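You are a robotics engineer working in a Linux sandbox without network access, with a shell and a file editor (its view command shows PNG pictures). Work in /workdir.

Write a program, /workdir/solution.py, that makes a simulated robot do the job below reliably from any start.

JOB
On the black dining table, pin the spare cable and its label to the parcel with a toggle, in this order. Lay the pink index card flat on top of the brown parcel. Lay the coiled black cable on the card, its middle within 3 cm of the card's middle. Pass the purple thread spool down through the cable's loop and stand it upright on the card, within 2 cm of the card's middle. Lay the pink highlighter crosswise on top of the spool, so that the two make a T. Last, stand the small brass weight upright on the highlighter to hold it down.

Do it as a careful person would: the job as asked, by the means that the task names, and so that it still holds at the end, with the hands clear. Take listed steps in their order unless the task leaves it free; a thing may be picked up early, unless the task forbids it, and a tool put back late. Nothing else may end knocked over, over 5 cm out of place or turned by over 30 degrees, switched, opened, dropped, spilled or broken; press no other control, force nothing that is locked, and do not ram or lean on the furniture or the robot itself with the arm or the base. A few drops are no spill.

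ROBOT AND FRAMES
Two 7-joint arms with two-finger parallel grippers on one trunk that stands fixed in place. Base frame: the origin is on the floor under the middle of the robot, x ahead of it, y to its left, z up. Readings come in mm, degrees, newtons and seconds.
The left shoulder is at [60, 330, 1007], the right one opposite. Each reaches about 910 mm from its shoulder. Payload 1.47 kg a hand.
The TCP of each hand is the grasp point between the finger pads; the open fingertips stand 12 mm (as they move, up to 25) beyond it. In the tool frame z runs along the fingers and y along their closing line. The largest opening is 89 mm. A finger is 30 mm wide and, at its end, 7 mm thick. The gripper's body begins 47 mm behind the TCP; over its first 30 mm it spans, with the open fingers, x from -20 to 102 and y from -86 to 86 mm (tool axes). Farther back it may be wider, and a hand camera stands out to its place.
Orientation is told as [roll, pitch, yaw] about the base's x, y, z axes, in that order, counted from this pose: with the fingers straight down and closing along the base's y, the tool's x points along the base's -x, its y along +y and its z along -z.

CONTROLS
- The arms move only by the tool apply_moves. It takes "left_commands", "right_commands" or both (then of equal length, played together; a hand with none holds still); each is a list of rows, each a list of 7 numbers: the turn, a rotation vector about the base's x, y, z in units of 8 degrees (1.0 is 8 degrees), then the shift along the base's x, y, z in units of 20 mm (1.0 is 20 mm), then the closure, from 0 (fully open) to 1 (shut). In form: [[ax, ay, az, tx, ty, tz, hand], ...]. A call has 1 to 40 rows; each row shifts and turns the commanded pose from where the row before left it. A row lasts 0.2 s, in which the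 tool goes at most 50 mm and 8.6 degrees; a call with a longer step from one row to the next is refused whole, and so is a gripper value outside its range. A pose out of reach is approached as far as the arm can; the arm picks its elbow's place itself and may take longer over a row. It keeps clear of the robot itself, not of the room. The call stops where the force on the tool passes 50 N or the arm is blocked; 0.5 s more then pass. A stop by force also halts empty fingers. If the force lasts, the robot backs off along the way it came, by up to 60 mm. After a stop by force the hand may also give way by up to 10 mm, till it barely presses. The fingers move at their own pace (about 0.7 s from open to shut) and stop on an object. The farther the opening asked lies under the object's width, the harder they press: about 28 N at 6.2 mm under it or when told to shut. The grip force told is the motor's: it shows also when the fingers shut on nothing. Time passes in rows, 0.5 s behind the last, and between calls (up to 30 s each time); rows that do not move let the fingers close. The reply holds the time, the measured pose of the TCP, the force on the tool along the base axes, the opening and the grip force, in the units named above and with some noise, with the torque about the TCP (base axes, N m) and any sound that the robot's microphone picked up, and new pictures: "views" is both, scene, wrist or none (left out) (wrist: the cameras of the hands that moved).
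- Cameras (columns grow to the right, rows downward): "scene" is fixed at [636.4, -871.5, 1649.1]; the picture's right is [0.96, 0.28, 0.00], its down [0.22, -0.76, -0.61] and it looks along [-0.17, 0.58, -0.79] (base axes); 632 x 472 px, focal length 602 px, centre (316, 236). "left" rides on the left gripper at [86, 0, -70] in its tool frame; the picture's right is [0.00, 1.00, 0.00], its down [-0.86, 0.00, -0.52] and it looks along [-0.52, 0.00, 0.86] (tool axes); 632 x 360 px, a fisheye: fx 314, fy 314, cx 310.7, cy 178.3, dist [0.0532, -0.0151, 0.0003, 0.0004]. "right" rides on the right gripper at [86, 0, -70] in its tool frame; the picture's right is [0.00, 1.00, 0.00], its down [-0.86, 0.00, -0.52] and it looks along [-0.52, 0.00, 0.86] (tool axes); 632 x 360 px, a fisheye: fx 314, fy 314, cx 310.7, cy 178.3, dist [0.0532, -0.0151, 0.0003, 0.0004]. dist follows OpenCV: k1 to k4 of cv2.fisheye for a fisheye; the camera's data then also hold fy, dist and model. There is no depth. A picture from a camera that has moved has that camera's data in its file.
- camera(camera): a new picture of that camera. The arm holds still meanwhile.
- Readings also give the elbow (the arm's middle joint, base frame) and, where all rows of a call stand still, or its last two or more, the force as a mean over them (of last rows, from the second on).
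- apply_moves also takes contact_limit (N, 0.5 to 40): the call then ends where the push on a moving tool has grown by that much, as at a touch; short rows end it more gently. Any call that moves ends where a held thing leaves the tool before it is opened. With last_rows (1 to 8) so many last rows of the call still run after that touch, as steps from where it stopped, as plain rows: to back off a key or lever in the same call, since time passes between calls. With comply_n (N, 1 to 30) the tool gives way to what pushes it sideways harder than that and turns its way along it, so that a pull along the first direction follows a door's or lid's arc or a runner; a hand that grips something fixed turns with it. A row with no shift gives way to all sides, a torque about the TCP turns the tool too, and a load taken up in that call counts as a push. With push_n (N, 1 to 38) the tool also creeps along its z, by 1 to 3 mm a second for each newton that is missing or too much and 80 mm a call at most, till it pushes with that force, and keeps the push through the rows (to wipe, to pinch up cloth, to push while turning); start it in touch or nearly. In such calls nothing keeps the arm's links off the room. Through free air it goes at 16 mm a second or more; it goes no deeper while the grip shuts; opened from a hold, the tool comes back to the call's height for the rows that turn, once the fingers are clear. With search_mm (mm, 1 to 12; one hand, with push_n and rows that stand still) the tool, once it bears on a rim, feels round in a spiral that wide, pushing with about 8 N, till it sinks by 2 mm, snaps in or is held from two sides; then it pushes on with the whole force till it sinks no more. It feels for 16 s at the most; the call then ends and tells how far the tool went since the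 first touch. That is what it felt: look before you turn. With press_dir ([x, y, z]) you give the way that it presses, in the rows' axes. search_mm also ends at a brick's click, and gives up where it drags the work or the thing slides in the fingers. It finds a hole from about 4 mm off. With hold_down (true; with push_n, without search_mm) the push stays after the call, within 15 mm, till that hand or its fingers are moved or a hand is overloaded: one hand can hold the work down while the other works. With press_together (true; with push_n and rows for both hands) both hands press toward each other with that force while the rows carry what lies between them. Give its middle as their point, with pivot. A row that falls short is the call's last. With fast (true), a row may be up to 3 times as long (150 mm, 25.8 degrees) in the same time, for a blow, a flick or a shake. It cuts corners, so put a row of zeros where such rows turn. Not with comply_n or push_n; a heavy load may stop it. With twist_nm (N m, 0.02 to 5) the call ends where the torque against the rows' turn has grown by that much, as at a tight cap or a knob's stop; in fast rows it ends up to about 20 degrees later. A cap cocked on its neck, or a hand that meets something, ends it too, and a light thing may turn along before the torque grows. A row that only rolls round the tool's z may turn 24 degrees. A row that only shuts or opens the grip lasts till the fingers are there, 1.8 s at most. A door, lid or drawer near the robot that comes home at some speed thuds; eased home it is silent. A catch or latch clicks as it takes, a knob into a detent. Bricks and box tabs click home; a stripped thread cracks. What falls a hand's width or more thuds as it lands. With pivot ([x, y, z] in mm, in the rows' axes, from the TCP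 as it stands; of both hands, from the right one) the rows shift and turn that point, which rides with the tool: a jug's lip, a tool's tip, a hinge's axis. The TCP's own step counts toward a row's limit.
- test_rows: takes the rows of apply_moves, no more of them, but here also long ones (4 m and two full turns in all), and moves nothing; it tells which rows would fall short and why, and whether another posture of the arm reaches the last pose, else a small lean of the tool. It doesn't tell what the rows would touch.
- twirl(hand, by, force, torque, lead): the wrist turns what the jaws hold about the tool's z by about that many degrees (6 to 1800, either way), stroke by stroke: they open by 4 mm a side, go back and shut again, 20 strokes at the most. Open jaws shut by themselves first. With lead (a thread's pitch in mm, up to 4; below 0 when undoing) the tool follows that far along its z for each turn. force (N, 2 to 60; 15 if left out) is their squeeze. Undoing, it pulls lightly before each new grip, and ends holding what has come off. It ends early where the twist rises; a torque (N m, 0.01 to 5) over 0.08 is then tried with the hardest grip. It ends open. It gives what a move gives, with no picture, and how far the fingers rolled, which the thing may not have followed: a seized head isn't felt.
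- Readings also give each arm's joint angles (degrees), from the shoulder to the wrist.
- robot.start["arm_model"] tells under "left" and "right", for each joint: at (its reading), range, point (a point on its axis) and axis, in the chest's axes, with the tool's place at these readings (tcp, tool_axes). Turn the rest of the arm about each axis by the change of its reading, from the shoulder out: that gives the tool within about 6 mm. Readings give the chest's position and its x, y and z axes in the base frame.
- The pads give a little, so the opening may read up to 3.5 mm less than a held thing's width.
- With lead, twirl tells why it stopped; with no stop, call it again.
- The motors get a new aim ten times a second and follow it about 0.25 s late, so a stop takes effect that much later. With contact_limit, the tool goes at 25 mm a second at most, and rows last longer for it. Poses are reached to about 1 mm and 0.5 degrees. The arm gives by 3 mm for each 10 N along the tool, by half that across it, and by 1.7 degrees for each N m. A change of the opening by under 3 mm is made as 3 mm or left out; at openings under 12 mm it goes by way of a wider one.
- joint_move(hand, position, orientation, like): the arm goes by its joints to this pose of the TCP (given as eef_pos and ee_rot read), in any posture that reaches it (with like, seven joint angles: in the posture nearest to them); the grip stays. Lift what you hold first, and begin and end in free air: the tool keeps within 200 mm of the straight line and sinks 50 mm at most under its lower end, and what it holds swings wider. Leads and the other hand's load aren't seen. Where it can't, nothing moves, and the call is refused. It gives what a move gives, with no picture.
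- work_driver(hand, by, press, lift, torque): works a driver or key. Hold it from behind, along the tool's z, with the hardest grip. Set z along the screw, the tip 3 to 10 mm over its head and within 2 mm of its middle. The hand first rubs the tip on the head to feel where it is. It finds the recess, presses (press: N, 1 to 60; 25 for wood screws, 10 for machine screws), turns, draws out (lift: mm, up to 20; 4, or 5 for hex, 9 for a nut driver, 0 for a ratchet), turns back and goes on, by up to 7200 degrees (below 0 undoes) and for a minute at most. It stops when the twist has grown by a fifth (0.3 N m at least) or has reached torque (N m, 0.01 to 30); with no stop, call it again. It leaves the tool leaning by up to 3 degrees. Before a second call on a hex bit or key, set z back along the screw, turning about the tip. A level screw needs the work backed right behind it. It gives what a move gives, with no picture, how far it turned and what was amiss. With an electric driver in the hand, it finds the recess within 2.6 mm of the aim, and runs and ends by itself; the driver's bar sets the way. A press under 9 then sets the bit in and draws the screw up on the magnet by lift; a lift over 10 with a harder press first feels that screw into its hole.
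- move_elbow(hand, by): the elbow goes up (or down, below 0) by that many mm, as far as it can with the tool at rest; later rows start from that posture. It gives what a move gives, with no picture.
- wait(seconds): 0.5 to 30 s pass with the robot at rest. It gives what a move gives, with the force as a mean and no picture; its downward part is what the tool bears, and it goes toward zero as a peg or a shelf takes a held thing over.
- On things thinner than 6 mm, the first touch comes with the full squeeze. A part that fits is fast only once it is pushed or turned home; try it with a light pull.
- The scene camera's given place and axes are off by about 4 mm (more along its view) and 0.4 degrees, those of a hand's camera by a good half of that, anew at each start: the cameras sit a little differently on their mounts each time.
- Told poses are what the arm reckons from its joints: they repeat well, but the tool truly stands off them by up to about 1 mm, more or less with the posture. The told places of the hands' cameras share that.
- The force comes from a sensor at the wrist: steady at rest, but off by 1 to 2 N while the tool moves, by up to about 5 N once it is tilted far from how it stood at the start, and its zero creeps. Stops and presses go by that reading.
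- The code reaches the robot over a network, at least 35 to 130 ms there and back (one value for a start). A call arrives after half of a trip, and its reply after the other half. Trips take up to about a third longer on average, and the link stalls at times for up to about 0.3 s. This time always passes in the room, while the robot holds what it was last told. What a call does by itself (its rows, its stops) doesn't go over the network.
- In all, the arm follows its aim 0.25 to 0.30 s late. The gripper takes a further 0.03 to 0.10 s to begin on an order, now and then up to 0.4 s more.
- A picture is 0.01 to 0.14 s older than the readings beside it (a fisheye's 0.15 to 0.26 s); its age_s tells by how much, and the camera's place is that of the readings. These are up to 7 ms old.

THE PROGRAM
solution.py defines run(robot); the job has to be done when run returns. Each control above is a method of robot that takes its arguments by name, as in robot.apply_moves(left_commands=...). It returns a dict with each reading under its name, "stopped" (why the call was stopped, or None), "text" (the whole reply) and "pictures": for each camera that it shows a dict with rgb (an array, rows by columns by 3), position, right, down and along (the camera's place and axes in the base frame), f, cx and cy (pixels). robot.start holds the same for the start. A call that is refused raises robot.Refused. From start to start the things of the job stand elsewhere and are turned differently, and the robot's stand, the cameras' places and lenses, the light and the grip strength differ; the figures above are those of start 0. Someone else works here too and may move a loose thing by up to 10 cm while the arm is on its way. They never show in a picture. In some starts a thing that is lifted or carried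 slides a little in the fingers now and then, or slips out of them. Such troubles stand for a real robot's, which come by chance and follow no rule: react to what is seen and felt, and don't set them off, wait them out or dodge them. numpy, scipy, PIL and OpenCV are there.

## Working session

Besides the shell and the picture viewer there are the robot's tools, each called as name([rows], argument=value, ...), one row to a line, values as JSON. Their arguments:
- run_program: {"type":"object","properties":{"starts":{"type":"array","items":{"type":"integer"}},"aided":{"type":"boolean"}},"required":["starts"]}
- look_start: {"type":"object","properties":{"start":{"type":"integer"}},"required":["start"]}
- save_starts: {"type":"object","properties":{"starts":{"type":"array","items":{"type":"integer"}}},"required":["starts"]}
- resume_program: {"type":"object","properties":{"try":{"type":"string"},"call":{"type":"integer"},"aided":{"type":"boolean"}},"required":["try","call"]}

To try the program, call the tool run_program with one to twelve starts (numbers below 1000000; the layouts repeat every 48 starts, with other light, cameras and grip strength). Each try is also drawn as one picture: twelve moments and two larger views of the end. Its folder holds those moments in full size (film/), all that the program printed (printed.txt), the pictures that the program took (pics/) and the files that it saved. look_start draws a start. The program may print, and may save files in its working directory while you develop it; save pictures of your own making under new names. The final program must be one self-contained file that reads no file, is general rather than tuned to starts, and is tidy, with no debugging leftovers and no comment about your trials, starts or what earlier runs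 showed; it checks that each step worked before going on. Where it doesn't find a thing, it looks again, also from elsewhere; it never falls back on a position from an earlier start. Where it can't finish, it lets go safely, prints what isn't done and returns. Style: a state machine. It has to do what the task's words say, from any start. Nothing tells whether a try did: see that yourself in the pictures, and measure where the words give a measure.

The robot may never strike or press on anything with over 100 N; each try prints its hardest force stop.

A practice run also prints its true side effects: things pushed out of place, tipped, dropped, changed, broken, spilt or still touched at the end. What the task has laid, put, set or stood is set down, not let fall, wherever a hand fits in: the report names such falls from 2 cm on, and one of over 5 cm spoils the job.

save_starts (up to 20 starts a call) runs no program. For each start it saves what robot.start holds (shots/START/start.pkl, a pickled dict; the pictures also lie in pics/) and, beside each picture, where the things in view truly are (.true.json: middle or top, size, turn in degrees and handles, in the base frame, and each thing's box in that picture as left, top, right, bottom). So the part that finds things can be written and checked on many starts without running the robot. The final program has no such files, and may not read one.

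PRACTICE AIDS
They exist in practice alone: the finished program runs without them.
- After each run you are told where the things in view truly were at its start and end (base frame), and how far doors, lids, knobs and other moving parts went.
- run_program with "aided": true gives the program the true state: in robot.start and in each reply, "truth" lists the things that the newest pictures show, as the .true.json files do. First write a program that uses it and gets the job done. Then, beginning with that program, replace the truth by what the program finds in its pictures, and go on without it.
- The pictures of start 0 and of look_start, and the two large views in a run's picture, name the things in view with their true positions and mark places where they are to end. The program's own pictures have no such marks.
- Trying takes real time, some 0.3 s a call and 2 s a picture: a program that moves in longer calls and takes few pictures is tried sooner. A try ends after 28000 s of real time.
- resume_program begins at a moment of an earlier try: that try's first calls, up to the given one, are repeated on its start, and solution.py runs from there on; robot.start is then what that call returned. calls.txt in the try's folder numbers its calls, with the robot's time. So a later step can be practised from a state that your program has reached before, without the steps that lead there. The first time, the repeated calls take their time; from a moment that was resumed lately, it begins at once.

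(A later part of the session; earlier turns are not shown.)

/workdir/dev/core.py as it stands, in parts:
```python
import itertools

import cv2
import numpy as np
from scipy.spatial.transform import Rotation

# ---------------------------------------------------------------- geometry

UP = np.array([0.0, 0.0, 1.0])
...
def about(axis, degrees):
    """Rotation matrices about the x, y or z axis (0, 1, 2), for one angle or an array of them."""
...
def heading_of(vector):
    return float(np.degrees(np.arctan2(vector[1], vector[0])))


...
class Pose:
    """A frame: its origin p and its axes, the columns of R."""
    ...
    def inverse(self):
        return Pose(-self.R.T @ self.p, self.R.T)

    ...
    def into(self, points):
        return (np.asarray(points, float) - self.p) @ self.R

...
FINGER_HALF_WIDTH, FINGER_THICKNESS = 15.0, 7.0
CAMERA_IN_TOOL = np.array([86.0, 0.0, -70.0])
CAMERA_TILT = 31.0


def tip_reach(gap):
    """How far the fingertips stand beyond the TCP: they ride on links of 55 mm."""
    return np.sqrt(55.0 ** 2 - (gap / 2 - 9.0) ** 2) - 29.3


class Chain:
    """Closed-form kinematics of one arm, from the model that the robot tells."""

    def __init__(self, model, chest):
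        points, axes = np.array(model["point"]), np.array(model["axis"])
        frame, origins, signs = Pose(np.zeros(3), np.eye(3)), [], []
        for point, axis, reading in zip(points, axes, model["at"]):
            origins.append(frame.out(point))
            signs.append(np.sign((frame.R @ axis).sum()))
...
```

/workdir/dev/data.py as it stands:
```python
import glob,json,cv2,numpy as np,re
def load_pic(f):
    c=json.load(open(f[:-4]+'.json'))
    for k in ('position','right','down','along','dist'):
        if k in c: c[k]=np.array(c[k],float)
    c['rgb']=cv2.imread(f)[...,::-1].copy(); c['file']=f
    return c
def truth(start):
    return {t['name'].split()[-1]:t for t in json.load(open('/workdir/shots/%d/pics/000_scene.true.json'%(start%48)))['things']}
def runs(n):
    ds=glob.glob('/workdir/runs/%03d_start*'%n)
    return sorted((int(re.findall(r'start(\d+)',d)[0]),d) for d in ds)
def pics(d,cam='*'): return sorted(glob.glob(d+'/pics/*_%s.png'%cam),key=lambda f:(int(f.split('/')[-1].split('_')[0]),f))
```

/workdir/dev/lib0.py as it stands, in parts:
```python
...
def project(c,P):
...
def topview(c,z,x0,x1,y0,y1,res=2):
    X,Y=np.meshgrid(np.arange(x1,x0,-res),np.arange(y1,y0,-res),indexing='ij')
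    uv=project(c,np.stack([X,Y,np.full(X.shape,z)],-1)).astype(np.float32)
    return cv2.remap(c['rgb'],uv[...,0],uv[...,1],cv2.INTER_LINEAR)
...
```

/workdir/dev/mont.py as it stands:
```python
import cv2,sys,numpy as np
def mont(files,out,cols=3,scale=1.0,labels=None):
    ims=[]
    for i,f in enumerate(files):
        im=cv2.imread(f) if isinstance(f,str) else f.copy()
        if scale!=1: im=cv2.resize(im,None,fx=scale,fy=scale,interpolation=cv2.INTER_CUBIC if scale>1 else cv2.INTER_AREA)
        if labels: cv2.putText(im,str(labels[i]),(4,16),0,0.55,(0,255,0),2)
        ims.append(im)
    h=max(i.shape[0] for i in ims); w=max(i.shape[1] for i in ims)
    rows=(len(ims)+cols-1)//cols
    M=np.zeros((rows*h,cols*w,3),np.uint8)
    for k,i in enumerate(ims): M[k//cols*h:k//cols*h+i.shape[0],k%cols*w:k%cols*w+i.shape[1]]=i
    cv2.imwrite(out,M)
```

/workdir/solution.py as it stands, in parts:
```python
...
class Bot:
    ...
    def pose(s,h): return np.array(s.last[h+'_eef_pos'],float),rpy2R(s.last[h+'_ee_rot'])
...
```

```bash
cd /workdir && cat > /tmp/a.py <<'E'
import sys; sys.path.insert(0,'/workdir/dev')
from data import *; from mont import *
from lib0 import topview
ims=[];lab=[]
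for s,d in runs(11)[:4]:
    f=pics(d)[3:8]
    for x in f:
        c=load_pic(x); ims.append(topview(c,742,180,1100,-620,620,3.3)[...,::-1]); lab.append(f'{s} '+x.split('/')[-1])
mont(ims,'view/a.png',5,1,lab)
for s in range(48):
    t=truth(s); print(s,' '.join(f"{k[:4]}({t[k]['centre'][0]:.0f},{t[k]['centre'][1]:.0f},{t[k]['yaw']:.0f})" for k in ('card','parcel','cable','spool','highlighter','weight','pen') if k in t))
E
python3 /tmp/a.py
```

```text
0 card(679,-446,168) parc(782,-39,-29) cabl(655,211,-90) spoo(685,-155,-113) high(568,-199,-155) weig(680,-383,156)
1 card(651,-189,-38) parc(586,191,-88) cabl(821,10,-90) spoo(587,31,-53) high(517,-88,-98) weig(670,-56,-11) pen(901,140,-90)
2 card(461,-218,116) parc(577,54,128) cabl(428,232,-90) spoo(422,105,-163) high(391,-24,-10) weig(796,32,125) pen(801,190,-90)
3 card(658,-193,97) parc(790,125,119) cabl(636,82,-90) spoo(787,-216,-99) high(506,54,-122) weig(700,-363,-126)
4 card(636,-309,-28) parc(906,-169,65) cabl(690,-115,-90) spoo(587,-89,-50) high(627,199,1) weig(611,-154,-122)
5 card(567,-380,68) parc(802,64,62) cabl(632,-50,-90) spoo(520,-246,-131) high(595,77,-38) weig(829,-71,33)
6 card(631,-249,-173) parc(551,147,155) cabl(713,186,-90) spoo(734,-179,-47) high(472,271,178) weig(811,-127,-8)
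7 card(540,-416,-115) parc(647,-219,159) cabl(807,93,-90) spoo(577,-35,167) high(473,232,-74) weig(691,-394,2) pen(901,40,-90)
8 card(536,-302,103) parc(828,-86,-95) cabl(711,205,-90) spoo(737,-159,112) high(534,165,110) weig(756,-379,-155)
9 card(683,-245,91) parc(732,-55,-102) cabl(777,154,-90) spoo(739,-200,174) high(535,175,-73) weig(845,-120,52)
10 card(624,-200,-165) parc(776,-44,-113) cabl(873,203,-90) spoo(520,-341,-53) high(499,-78,-144) weig(574,-267,-165)
11 card(713,-162,-114) parc(746,10,10) cabl(667,185,-90) spoo(522,37,50) high(529,226,77) weig(842,91,22)
12 card(615,-310,-107) parc(851,-151,1) cabl(726,218,-90) spoo(560,-42,22) high(458,210,96) weig(570,-194,88)
13 card(597,-455,90) parc(739,-106,112) cabl(573,230,-90) spoo(411,69,0) high(530,-171,91) weig(863,-61,161)
14 card(575,-191,-135) parc(864,-102,-166) cabl(503,90,-90) spoo(805,38,-172) high(633,273,-169) weig(701,-14,103)
15 card(375,8,169) parc(624,-27,84) cabl(653,381,-90) spoo(414,-215,68) high(265,262,-101) weig(735,-74,5) pen(701,190,-90)
16 card(634,-266,178) parc(679,40,-112) cabl(766,259,-90) spoo(640,-175,164) high(510,262,29) weig(681,-386,112)
17 card(544,-278,111) parc(464,-51,-90) cabl(603,181,-90) spoo(566,-22,153) high(742,-7,83) weig(764,-148,111)
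18 card(530,-361,-82) parc(788,-46,3) cabl(671,274,-90) spoo(784,64,-20) high(597,162,175) weig(887,-219,168)
19 card(585,-297,133) parc(808,-53,15) cabl(641,175,-90) spoo(558,53,-31) high(495,-128,157) weig(705,-388,22)
20 card(600,24,-176) parc(793,62,113) cabl(737,286,-90) spoo(722,-180,-81) high(660,181,97) weig(606,-209,3)
21 card(580,-316,-17) parc(685,-31,163) cabl(666,107,-90) spoo(504,125,-96) high(439,181,83) weig(743,-169,-127)
22 card(498,-242,176) parc(817,65,-178) cabl(806,318,-90) spoo(570,-46,52) high(658,-98,61) weig(783,-176,55)
23 card(661,-176,-113) parc(791,144,105) cabl(639,172,-90) spoo(796,36,-51) high(519,-61,102) weig(585,-241,88)
24 card(804,-172,10) parc(768,17,96) cabl(426,281,-90) spoo(433,33,-14) high(548,-148,-1) weig(720,-225,81)
25 card(576,-346,-99) parc(755,-58,98) cabl(512,254,-90) spoo(485,-66,90) high(532,93,127) weig(601,-72,158)
26 card(535,-70,22) parc(781,65,159) cabl(512,315,-90) spoo(693,-118,-76) high(522,24,-21) weig(693,-322,19)
27 card(574,-251,-163) parc(805,-6,22) cabl(813,229,-90) spoo(532,202,107) high(580,71,119) weig(674,-317,-174)
28 card(590,-316,-32) parc(819,-73,-173) cabl(726,279,-90) spoo(443,-58,-104) high(537,96,72) weig(778,16,83)
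29 card(489,-334,-13) parc(600,-171,-168) cabl(827,316,-90) spoo(563,-16,3) high(454,8,-139) weig(732,76,106) pen(851,140,-90)
30 card(516,-298,17) parc(712,-197,175) cabl(810,57,-90) spoo(674,-54,-132) high(577,-27,16) weig(721,-426,-141)
31 card(543,-249,-21) parc(751,150,-91) cabl(585,218,-90) spoo(432,-15,-126) high(488,108,54) weig(811,61,50)
32 card(594,-377,-173) parc(727,-126,-53) cabl(531,254,-90) spoo(783,18,-102) high(491,106,-64) weig(597,-262,1) pen(901,90,-90)
33 card(435,-188,114) parc(736,-136,114) cabl(709,210,-90) spoo(469,44,-112) high(460,175,132) weig(832,-118,-145) pen(851,90,-90)
34 card(574,-233,-135) parc(850,-107,178) cabl(887,252,-90) spoo(482,-23,-32) high(566,89,-176) weig(862,-187,-76)
35 card(620,42,-144) parc(782,-127,-25) cabl(491,135,-90) spoo(593,193,169) high(601,317,25) weig(779,114,-138)
36 card(604,-67,51) parc(727,67,-175) cabl(594,234,-90) spoo(755,-165,109) high(452,-31,122) weig(822,-89,100)
37 card(537,-245,-52) parc(782,-55,87) cabl(627,-67,-90) spoo(490,-89,14) high(548,180,-65) weig(562,11,10)
38 card(617,-387,-28) parc(764,-1,-77) cabl(665,86,-90) spoo(575,-249,113) high(462,159,-170) weig(470,-147,26)
39 card(453,-373,-123) parc(700,-63,-59) cabl(777,185,-90) spoo(618,-216,-128) high(551,234,-56) weig(739,-237,-114)
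40 card(669,-364,97) parc(664,-166,86) cabl(679,78,-90) spoo(544,-262,101) high(521,69,116) weig(891,-183,85)
41 card(556,-415,-26) parc(719,-39,-67) cabl(734,183,-90) spoo(586,-204,26) high(505,55,-3) weig(860,-31,115)
42 card(469,-357,33) parc(674,-58,149) cabl(508,162,-90) spoo(420,26,54) high(446,-46,-170) weig(740,-187,-8)
43 card(469,-224,135) parc(736,1,18) cabl(685,205,-90) spoo(565,105,39) high(423,278,89) weig(644,-200,46)
44 card(427,-295,85) parc(637,-122,70) cabl(776,-45,-90) spoo(577,132,-145) high(515,264,81) weig(593,-328,37)
45 card(618,-308,133) parc(727,-101,-46) cabl(709,226,-90) spoo(618,-13,-105) high(554,134,142) weig(817,1,-180)
46 card(579,-271,-56) parc(508,138,-34) cabl(498,355,-90) spoo(629,-21,43) high(666,266,-67) weig(486,-5,79)
47 card(569,-253,77) parc(843,145,-72) cabl(816,-100,-90) spoo(792,-229,69) high(613,217,-8) weig(847,27,24)
```

View /workdir/view/a.png

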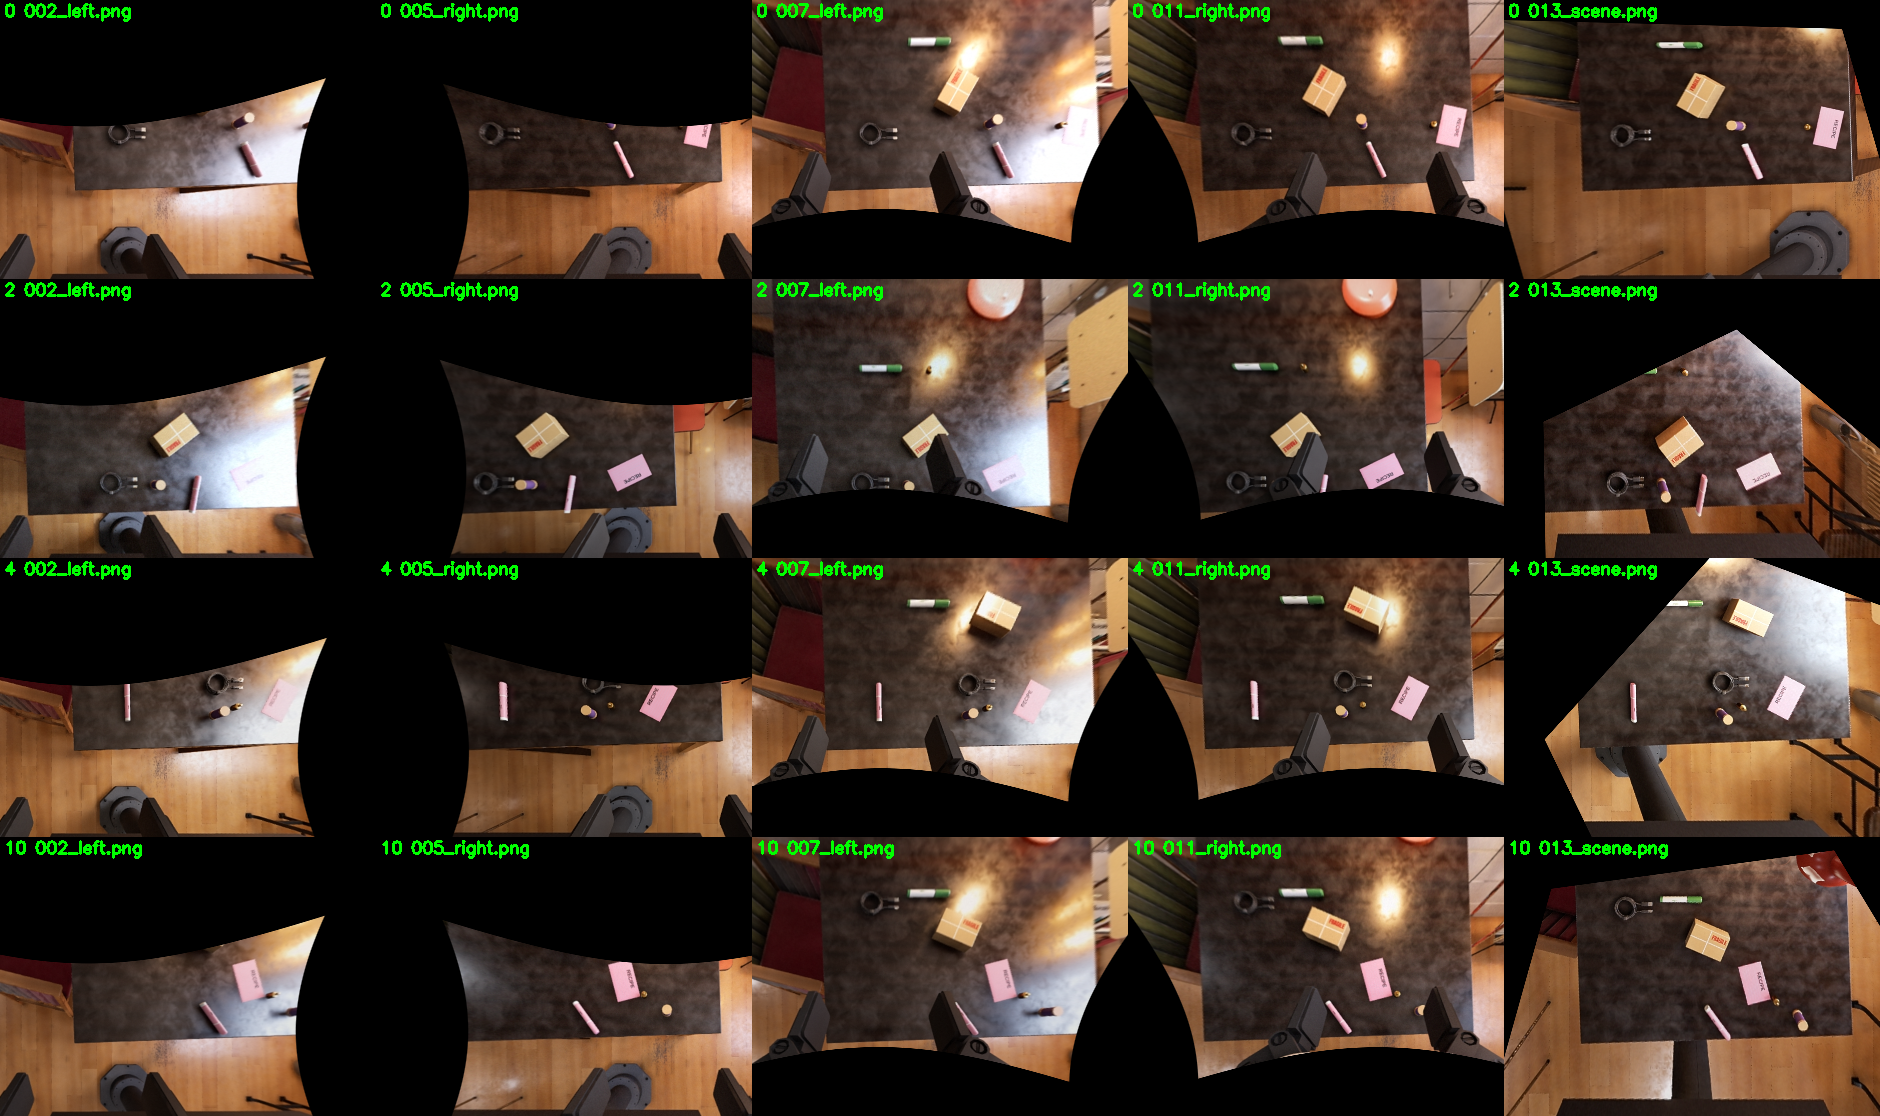

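```bash
cd /workdir && tail -qn3 runs/011_start{2,15,10}/printed.txt | cut -c1-600; cat > /tmp/a.py <<'E'
import sys; sys.path.insert(0,'/workdir/dev')
from data import *; from mont import *
from lib0 import project
import pickle
H={'card':742,'parcel':775,'spool':780,'highlighter':754,'weight':760,'cable':750}
out={k:[] for k in H}; out['table']=[]
for s,d in runs(11):
    t=truth(s)
    for x in pics(d)[3:]:
        if 'scene' in x: continue
        c=load_pic(x)
        for k in H:
            p=np.array(t[k]['centre']); p[2]=H[k]; a=np.radians(t[k]['yaw']); u=np.array([np.cos(a),np.sin(a),0]); v=np.array([-u[1],u[0],0])
            hx,hy={'card':(50,28),'parcel':(48,28),'spool':(6,6),'highlighter':(40,2),'weight':(5,5),'cable':(1,1)}[k]
            if k=='cable': p=p-u*22+v*30
            g=np.linspace(-1,1,7); P=p+g[:,None,None]*hx*u+g[None,:,None]*hy*v
            uv=project(c,P.reshape(-1,3))
            if uv[:,0].min()<5 or uv[:,0].max()>625 or uv[:,1].min()<5 or uv[:,1].max()>215: continue
            if np.hypot(*(p-c['position'])[:2])>0.9*(c['position'][2]-740): continue
            out[k].append(np.median(c['rgb'][uv[:,1].round().astype(int),uv[:,0].round().astype(int)],0))
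np.set_printoptions(precision=2,suppress=True,linewidth=200)
for k,v in out.items():
    if not v: continue
    v=np.array(v,np.float32); hsv=cv2.cvtColor(v[None]/255,cv2.COLOR_RGB2HSV)[0]; hsv[:,0]=(hsv[:,0]+180)%360-180
    print(k,len(v),'rgb',np.median(v,0),'hue',np.percentile(hsv[:,0],[0,5,50,95,100]),'sat',np.percentile(hsv[:,1],[0,5,50,95,100]),'val',np.percentile(hsv[:,2],[0,5,50,95,100]))
E
python3 /tmp/a.py; python3 - <<'E'
import sys; sys.path.insert(0,'/workdir/dev')
from mont import *
import glob
f=['/workdir/runs/011_start0/pics/019_left.png','/workdir/runs/011_start0/pics/050_right.png']+sorted(glob.glob('/workdir/runs/010_start3/pics/*right.png'))[1:5]
mont(f,'/workdir/view/a.png',3,1)
E
```

```text
    print([(k,v['centre'],v['size'],v['foot_top_z'],v['yaw']) for k,v in b.truth.items() if 'lamp' in k])
                          ~^^^^^^^^
KeyError: 'size'
    print([(k,v['centre'],v['size'],v['foot_top_z'],v['yaw']) for k,v in b.truth.items() if 'lamp' in k])
                          ~^^^^^^^^
KeyError: 'size'
[]
card 20 rgb [240.5 200.5 207. ] hue [-84.71 -48.57 -21.85   8.13   8.57] sat [0.11 0.12 0.18 0.33 0.36] val [0.81 0.84 0.95 1.   1.  ]
parcel 28 rgb [232.5 199.5 142. ] hue [15.56 31.2  35.99 42.9  43.8 ] sat [0.12 0.24 0.41 0.53 0.53] val [0.74 0.77 0.91 1.   1.  ]
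spool 39 rgb [233. 193. 142.] hue [18.95 26.25 32.9  42.36 44.55] sat [0.11 0.19 0.38 0.51 0.52] val [0.75 0.75 0.91 1.   1.  ]
highlighter 27 rgb [224. 165. 187.] hue [-130.    -89.4   -22.5    -7.83   -7.5 ] sat [0.04 0.08 0.25 0.33 0.4 ] val [0.63 0.71 0.88 1.   1.  ]
weight 42 rgb [153.  104.5  48. ] hue [ 26.02  27.92  32.67  40.73 120.  ] sat [0.04 0.4  0.69 0.76 0.83] val [0.35 0.41 0.6  0.94 1.  ]
cable 42 rgb [53.5 49.  47. ] hue [-80.   -44.55  13.1   24.81  30.  ] sat [0.07 0.1  0.23 0.5  0.62] val [0.02 0.02 0.21 0.39 0.45]
```

View /workdir/view/a.png

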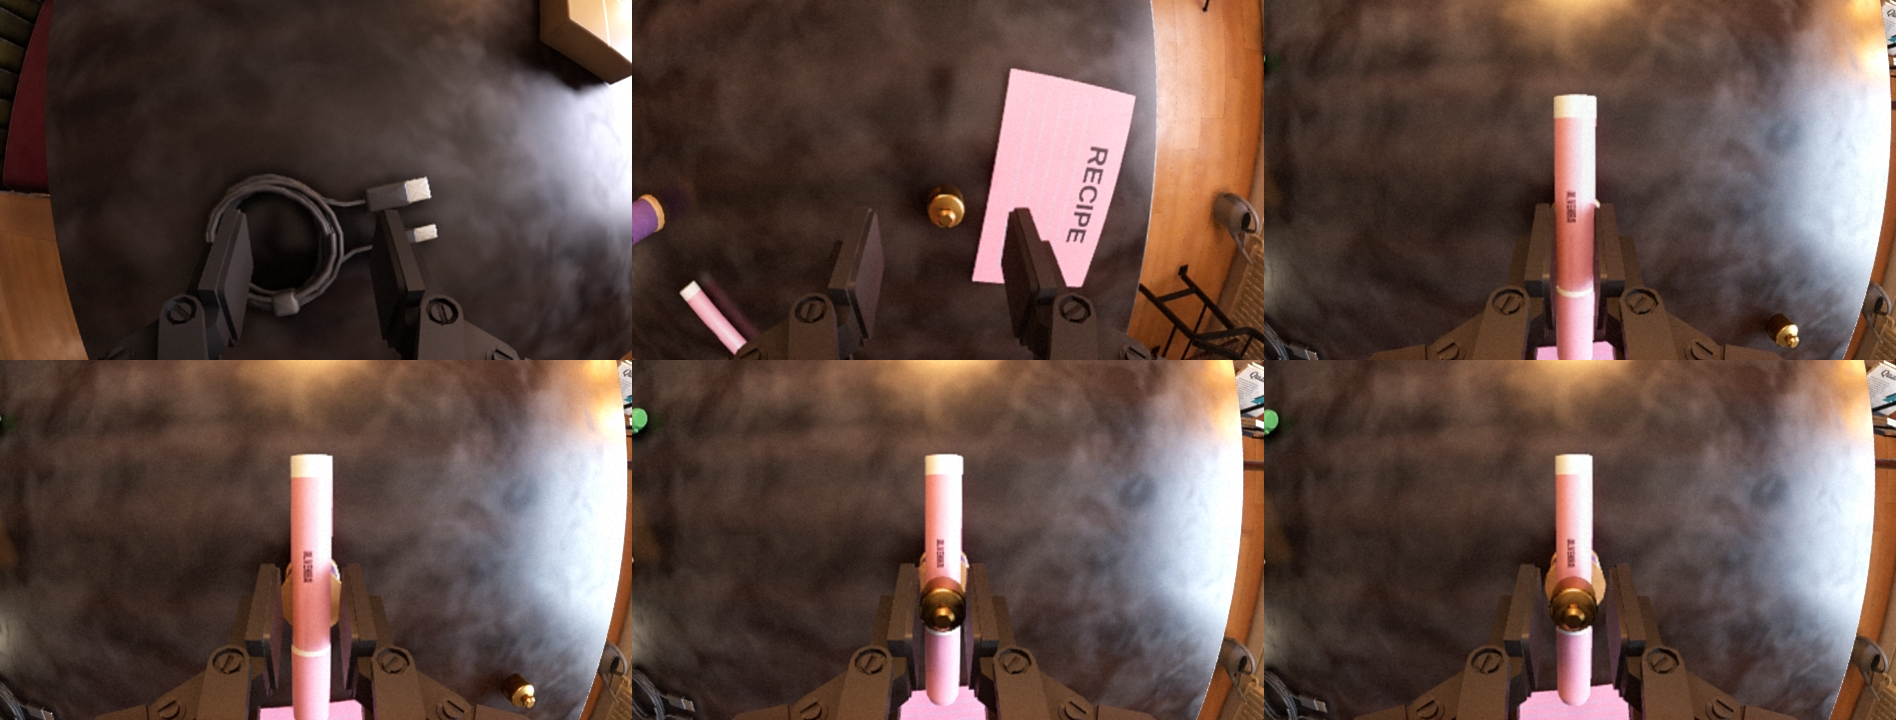

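```bash
cd /workdir && cat > /tmp/a.py <<'E'
import sys; sys.path.insert(0,'/workdir/dev')
from data import *; from mont import *
from lib0 import project
ims=[];lab=[]
def crop(c,p,yaw,hx,hy,res):
    a=np.radians(yaw); u=np.array([np.cos(a),np.sin(a),0]); v=np.array([-u[1],u[0],0])
    X,Y=np.meshgrid(np.arange(-hx,hx,res),np.arange(hy,-hy,-res))
    uv=project(c,p+X[...,None]*u+Y[...,None]*v).astype(np.float32)
    im=cv2.remap(c['rgb'],uv[...,0],uv[...,1],cv2.INTER_CUBIC)[...,::-1].copy()
    im=(255*(im/255.)**.7).astype(np.uint8)
    for x in np.arange(-60,61,10):
        cv2.line(im,(int((x+hx)/res),0),(int((x+hx)/res),8 if x else 20),(0,255,0))
    for y in np.arange(-40,41,10):
        cv2.line(im,(0,int((hy-y)/res)),(8 if y else 20,int((hy-y)/res)),(0,255,0))
    return im
for k,z,n in (('cable',748,8),('highlighter',748,4),('weight',759,4)):
  got=0
  for s,d in runs(11):
    if s in(24,34): continue
    t=truth(s); p=np.array(t[k]['centre']); p[2]=z
    fs=[load_pic(x) for x in pics(d)[8:]]
    fs=[c for c in fs if np.hypot(*(p-c['position'])[:2])<60]
    if not fs or got>=n: continue
    c=fs[0] if got%2==0 else fs[-1]
    got+=1; ims.append(crop(c,p,t[k]['yaw'],70,45,1/3)); lab.append('%d h%d'%(s,c['position'][2]-740))
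mont(ims,'view/a.png',4,1,lab)
E
python3 /tmp/a.py
```

```text
(no output)
```

View /workdir/view/a.png

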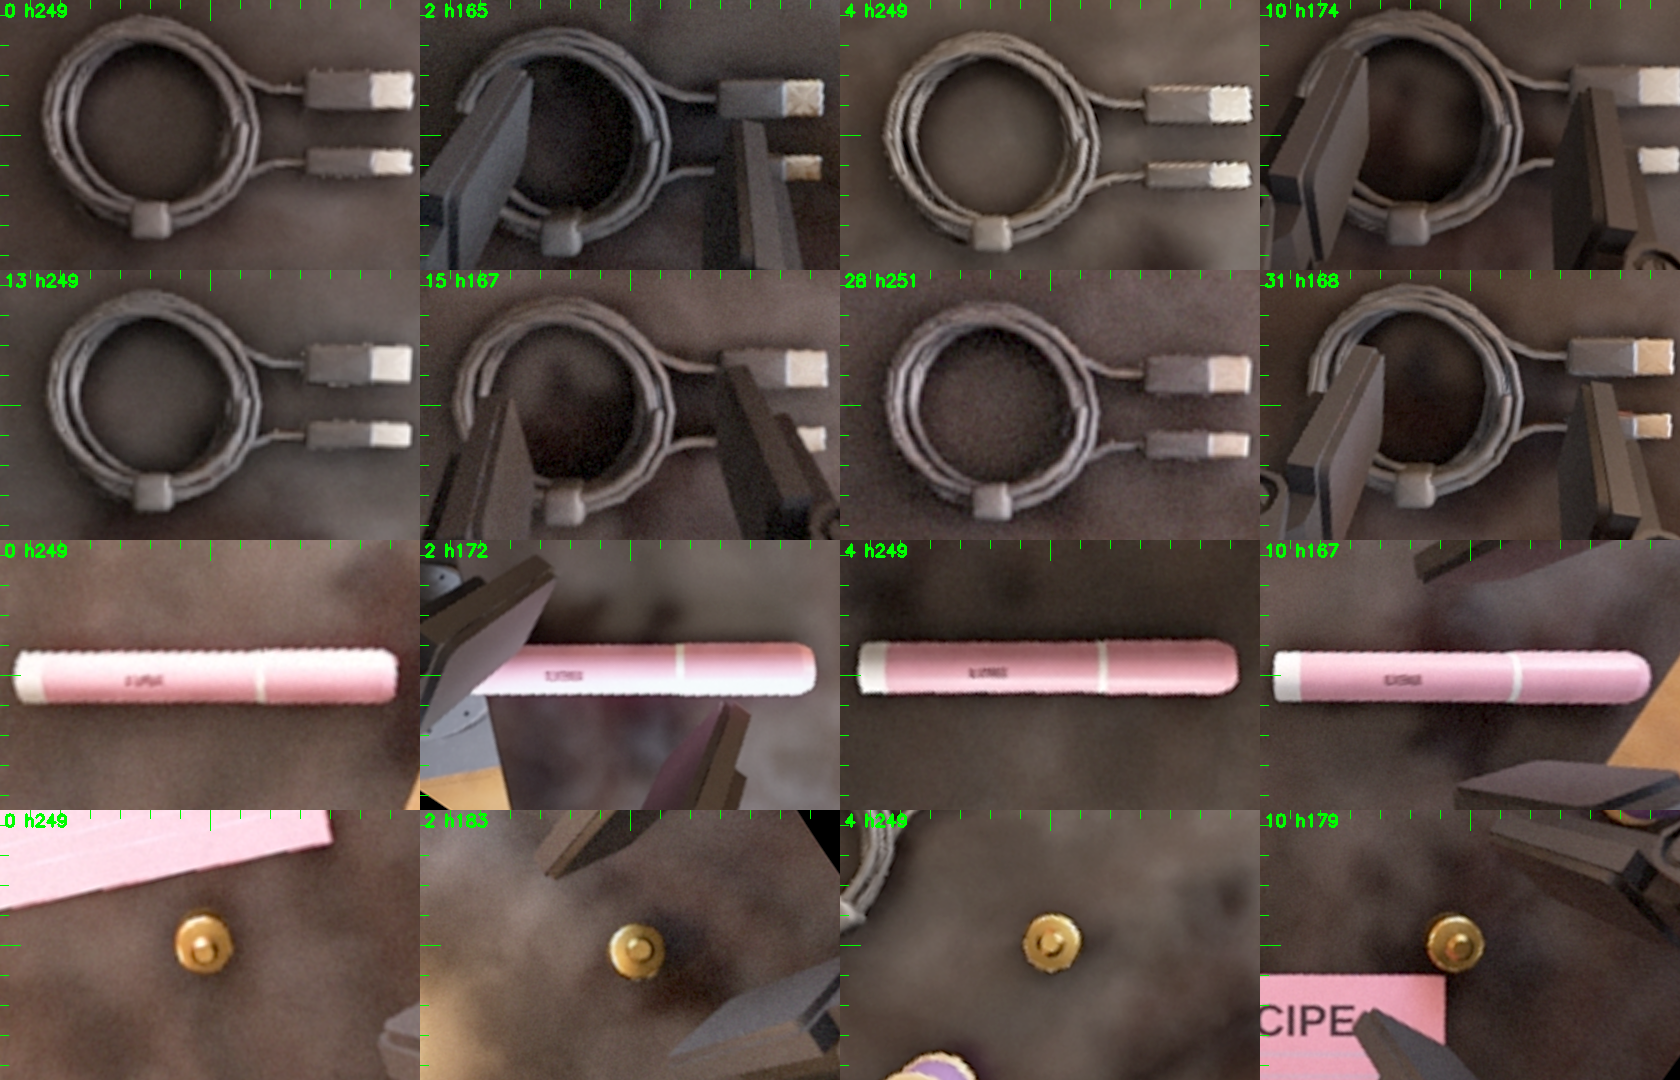

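```bash
cd /workdir
cat > dev/things.py <<'E'
# ---------------------------------------------------------------- the things

TABLE_TOP = 740.0


def stroke(a, b):
    """Points along a straight edge, each with the edge's direction."""
    a, b = complex(*a), complex(*b)
    count = max(2, int(abs(b - a) / 3))
    return np.column_stack([a + (b - a) * (np.arange(count) + 0.5) / count, np.full(count, (b - a) / abs(b - a))])


def box(x0, x1, y0, y1):
    corners = [(x0, y0), (x1, y0), (x1, y1), (x0, y1)]
    return np.vstack([stroke(corners[i - 1], corners[i]) for i in range(4)])


def ring(radius):
    spokes = np.exp(2j * np.pi * np.arange(32) / 32)
    return np.column_stack([radius * spokes, 1j * spokes])


@dataclass(frozen=True, eq=False)
class Kind:
    """What a thing looks like from above: its outline lies at `level` over its foot and repeats with `period`."""
    name: str
    length: float
    width: float
    height: float
    level: float
    period: float = 180.0
    hues: tuple = None
    least_saturation: float = 0.0
    edges: np.ndarray = None
    overhang: float = 0.0

    @property
    def outline(self):
        if self.edges is not None:
            return self.edges
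        if not self.period:
            return ring(self.width / 2)
        return box(-self.length / 2, self.length / 2, -self.width / 2, self.width / 2)

    def clearance(self, x, y):
        """The distance from the footprint, below zero inside it."""
        radius = self.width / 2 if self.overhang or not self.period else 0.0
        dx = np.abs(x - self.overhang / 2) - (self.length / 2 - radius)
        dy = np.abs(y) - (self.width / 2 - radius)
        return np.hypot(np.maximum(dx, 0), np.maximum(dy, 0)) + np.minimum(np.maximum(dx, dy), 0) - radius


PINK, TAN, GREEN = (-100.0, 14.0), (18.0, 56.0), (80.0, 170.0)
LOOP_INNER, LOOP_OUTER = 24.5, 35.0
CARD = Kind("index card", 127, 76, 2, 2, hues=PINK, least_saturation=0.04)
PARCEL = Kind("parcel", 120, 80, 35, 35, hues=TAN, least_saturation=0.15)
CABLE = Kind("cable", 121, 70, 14, 8, 360, overhang=51,
             edges=np.vstack([ring(LOOP_INNER + 1), ring(30), ring(LOOP_OUTER - 1),
                              box(51, 86, 5, 17), box(51, 86, -16.5, -8.5)]))
SPOOL = Kind("spool", 30, 30, 40, 40, 0, TAN, 0.15)
PEN = Kind("highlighter", 123, 17, 16.5, 8.5, hues=PINK, least_saturation=0.04)
WEIGHT = Kind("weight", 19, 19, 27, 19, 0, TAN, 0.35)
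MARKER = Kind("green marker", 135, 20, 20, 10, hues=GREEN, least_saturation=0.2)


@dataclass
class Thing:
    """A thing at its place; the frame's origin is the middle of its foot, for the cable that of its loop."""
    kind: Kind
    pose: Pose
    match: float = 1.0

    @property
    def p(self):
        return self.pose.p

    @property
    def yaw(self):
        return heading_of(self.pose.R[:, 0])

    @property
    def top(self):
        return self.p[2] + self.kind.height

    def clearance(self, points):
        local = self.pose.into(points)
        return self.kind.clearance(local[..., 0], local[..., 1])

    def distance(self, points):
        over = np.asarray(points)[..., 2] - self.top
        aside = self.clearance(points)
        return np.where((over > 0) & (aside > 0), np.hypot(over, aside), np.maximum(over, aside))


def standing(kind, foot, yaw=0.0, match=1.0):
    return Thing(kind, Pose(foot, about(2, yaw)), match)
E
cat > dev/sight.py <<'E'
# ---------------------------------------------------------------- pictures

class View:
    """One picture of a hand's camera, and the part of it that the fingers leave free."""

    def __init__(self, picture, gap):
        self.data = picture
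        self.rgb = np.asarray(picture["rgb"], np.float32)
        self.pose = Pose(picture["position"], np.column_stack([picture[k] for k in ("right", "down", "along")]))
        self.tool = self.pose @ CAMERA_ON_TOOL.inverse()
        self.free = np.ones(self.rgb.shape[:2], np.float32)
        for piece in finger_pieces(gap):
            cv2.fillConvexPoly(self.free, cv2.convexHull(self.pixels(self.tool.out(piece))).astype(np.int32), 0)
        self.free = cv2.erode(self.free, np.ones((11, 11)))

    def pixels(self, points):
        c = self.data
        x, y, z = np.moveaxis(self.pose.into(points), -1, 0)
        r = np.hypot(x, y) + 1e-9
        angle = np.arctan2(r, z)
        scale = angle * np.polyval([*c["dist"][::-1], 1.0], angle ** 2) / r
        return np.stack([c["cx"] + c["f"] * x * scale, c["cy"] + c["fy"] * y * scale], -1).astype(np.float32)

    def sample(self, grid):
        """The colours at a grid of points, and whether they are in sight."""
        at = self.pixels(grid)
        return (cv2.remap(self.rgb, at, None, cv2.INTER_LINEAR, borderMode=cv2.BORDER_REPLICATE),
                cv2.remap(self.free, at, None, cv2.INTER_NEAREST))


def blurred(image, sigma):
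    return cv2.GaussianBlur(image, (0, 0), sigma)


class Patch:
    """A level square as several views show it together: its colours, and the edges by their doubled angle."""

    def __init__(self, views, middle, reach, step):
        count = int(np.ceil(reach / step))
        axis = np.arange(-count, count + 1) * step
        self.middle, self.step, self.count = np.array(middle, float), step, count
        self.grid = self.middle + np.stack(np.meshgrid(axis, axis, [0.0]), -1)[:, :, 0]
        self.rgb, self.edges, self.strength, total = 0.0, 0.0, 0.0, 1e-9
        for view in views:
            rgb, free = view.sample(self.grid)
            tone = blurred(16 * np.sqrt(rgb + 4), 0.8)
            gy, gx = np.gradient(tone, axis=(0, 1))
            slope = gx + 1j * gy
            edges, power = -(slope ** 2).mean(-1), (np.abs(slope) ** 2).mean(-1)
            glare = cv2.medianBlur(rgb.mean(-1).astype(np.uint8), 2 * int(60 / step) + 1) if len(views) > 1 else 0
            steepness = (view.pose.p[2] - self.middle[2]) / np.linalg.norm(self.grid - view.pose.p, axis=-1)
            weight = free * steepness ** 4 / (1 + (glare / 90.0) ** 4)
            self.rgb = self.rgb + weight[..., None] * rgb
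            self.edges = self.edges + weight * edges / (power + EDGE_FLOOR ** 2)
            self.strength = self.strength + weight * edges / np.sqrt(power + EDGE_FLOOR ** 2)
            total = total + weight
        self.rgb = (self.rgb / total[..., None]).astype(np.float32)
        self.edges, self.strength = self.edges / total, self.strength / total

    def read(self, image, spots):
        """An image's values at spots given as x + iy."""
        at = (spots - complex(*self.middle[:2])) / self.step + self.count * (1 + 1j)
        return ndimage.map_coordinates(image, [at.imag, at.real], order=1)

    def likeness(self, kind):
        """Where the colour is that of this kind of thing."""
        hue, saturation, value = cv2.split(cv2.cvtColor(self.rgb / 255, cv2.COLOR_RGB2HSV))
        low, high = kind.hues
        return (((hue - low) % 360 < high - low) & (saturation > kind.least_saturation) & (value > 0.3)).astype(np.float32)


EDGE_FLOOR = 4.0


def scan(patch, kind, yaws):
    """For each point of the patch the best match of the outline and colour there, and the yaw that gives it."""
    size = int(np.ceil(np.abs(kind.outline[:, 0]).max() / patch.step)) + 1
    axis = np.arange(-size, size + 1) * patch.step
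    spots = axis + 1j * axis[:, None]
    parts = [blurred(part.astype(np.float32), 0.8) for part in (patch.edges.real, patch.edges.imag)]
    colour = patch.likeness(kind) if kind.hues else None
    scores = []
    for turn in np.exp(1j * np.radians(yaws)):
        points, directions = (kind.outline * turn).T
        stamp = np.zeros(spots.shape, np.complex64)
        at = points / patch.step + size * (1 + 1j)
        np.add.at(stamp, (np.rint(at.imag).astype(int), np.rint(at.real).astype(int)), directions ** 2 / len(at))
        score = sum(cv2.filter2D(part, -1, mask.copy(), borderType=cv2.BORDER_CONSTANT)
                    for part, mask in zip(parts, (stamp.real, stamp.imag)))
        if kind.hues:
            inside = (kind.clearance((spots / turn).real, (spots / turn).imag) < -2).astype(np.float32)
            score *= np.minimum(1, 0.1 + 3 * cv2.filter2D(colour, -1, inside / inside.sum()))
        scores.append(score)
    return np.max(scores, 0), np.asarray(yaws)[np.argmax(scores, 0)]


def fit(patch, kind, spot, yaw):
    """The outline moved on to the strongest edges nearby."""
    lever = np.abs(kind.outline[:, 0]).max()

    def response(image, change):
        turn = np.exp(1j * (np.radians(yaw) + (change[2] / lever if kind.period else 0)))
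        points, directions = (kind.outline * turn).T
        return (patch.read(image, points + complex(spot[0] + change[0], spot[1] + change[1])) / directions ** 2).real.mean()

    start = np.vstack([np.zeros(3), np.eye(3) * patch.step])
    best = optimize.minimize(lambda change: -response(patch.strength, change), start[0], method="Nelder-Mead",
                             options=dict(initial_simplex=start, xatol=0.03, fatol=1e-3)).x
    foot = [spot[0] + best[0], spot[1] + best[1], patch.middle[2] - kind.level]
    return standing(kind, foot, yaw + np.degrees(best[2] / lever) * bool(kind.period), response(patch.edges, best))


def search(views, kind, foot, reach, step, allowed=None, yaws=None):
    """The best match for a thing whose foot is within reach of this one."""
    lever = np.abs(kind.outline[:, 0]).max()
    patch = Patch(views, foot + UP * kind.level, reach + lever + 4 * step, step)
    if yaws is None:
        yaws = np.arange(0, kind.period or 1, np.degrees(2.2 * step / lever))
    score, best_yaw = scan(patch, kind, yaws)
    score *= np.linalg.norm(patch.grid - patch.middle, axis=-1) <= reach
    if allowed:
        score *= allowed(patch.grid)
    peak = np.unravel_index(score.argmax(), score.shape)
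    thing = fit(patch, kind, patch.grid[peak], best_yaw[peak])
    thing.match = score[peak]
    return thing
E
python3 - <<'E'
import re
s=open('/workdir/dev/core.py').read()
s=s.replace('import itertools\n\nimport cv2\nimport numpy as np\nfrom scipy.spatial.transform import Rotation','import itertools\nfrom dataclasses import dataclass, replace\n\nimport cv2\nimport numpy as np\nfrom scipy import ndimage, optimize\nfrom scipy.spatial.transform import Rotation')
s=s.replace('''CAMERA_IN_TOOL = np.array([86.0, 0.0, -70.0])
CAMERA_TILT = 31.0
''','''CAMERA_TILT = 31.0
CAMERA_ON_TOOL = Pose([86.0, 0.0, -70.0], about(1, -CAMERA_TILT) @ about(2, 90))
''')
s=s.replace('''class Chain:''','''def finger_pieces(gap):
    """The corners of the fingers' convex parts, in the tool's frame."""
    sections = [(0, 0, FINGER_THICKNESS), (32, 0, 11), (36, 0, 19), (64, 0, 40), (75, 0, 44)]
    rims = [[(x, gap / 2 + y, tip_reach(gap) - back) for x in (-FINGER_HALF_WIDTH, FINGER_HALF_WIDTH) for y in span]
            for back, *span in sections]
    return [np.array(a + b) * [1, side, 1] for a, b in zip(rims, rims[1:]) for side in (-1, 1)]


class Chain:''')
open('/workdir/dev/core.py','w').write(s)
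E
cat > dev/build.py <<'E'
#!/usr/bin/env python3
import os,sys
D='/workdir/dev/'
PARTS=['core','things','sight','arm','plan','job']
def source(): return '\n\n'.join(open(D+p+'.py').read() for p in PARTS if os.path.exists(D+p+'.py'))
def load():
    import types
    src=source(); open(D+'_all.py','w').write(src)
    sys.path.insert(0,D); import importlib,_all; importlib.reload(_all); return _all
if __name__=='__main__':
    s=source()
    for extra in sys.argv[1:]: s+='\n\n'+open(D+extra+'.py').read()
    open('/workdir/solution.py','w').write(s); print(len(s.splitlines()),'lines')
E
cat > /tmp/a.py <<'E'
import sys; sys.path.insert(0,'/workdir/dev')
from data import *; from mont import *; import build; S=build.load()
ims=[]
for f,g in (('011_start0/pics/002_left.png',89),('011_start0/pics/019_left.png',49),('011_start0/pics/050_right.png',49),('011_start2/pics/005_right.png',89)):
    v=S.View(load_pic('/workdir/runs/'+f),g); im=(255*(v.rgb[...,::-1]/255)**.6).astype(np.uint8).copy()
    cv2.drawContours(im,cv2.findContours((v.free<.5).astype(np.uint8),1,1)[0],-1,(0,255,0)); ims.append(im[150:])
f=sorted(glob.glob('/workdir/runs/010_start3/pics/*right.png'))
for i,g in ((1,15.5),(3,19)):
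    v=S.View(load_pic(f[i]),g); im=(255*(v.rgb[...,::-1]/255)**.6).astype(np.uint8).copy()
    cv2.drawContours(im,cv2.findContours((v.free<.5).astype(np.uint8),1,1)[0],-1,(0,255,0)); ims.append(im[150:])
mont(ims,'/workdir/view/a.png',2,1.2)
E
python3 /tmp/a.py
```

```text
(no output)
```

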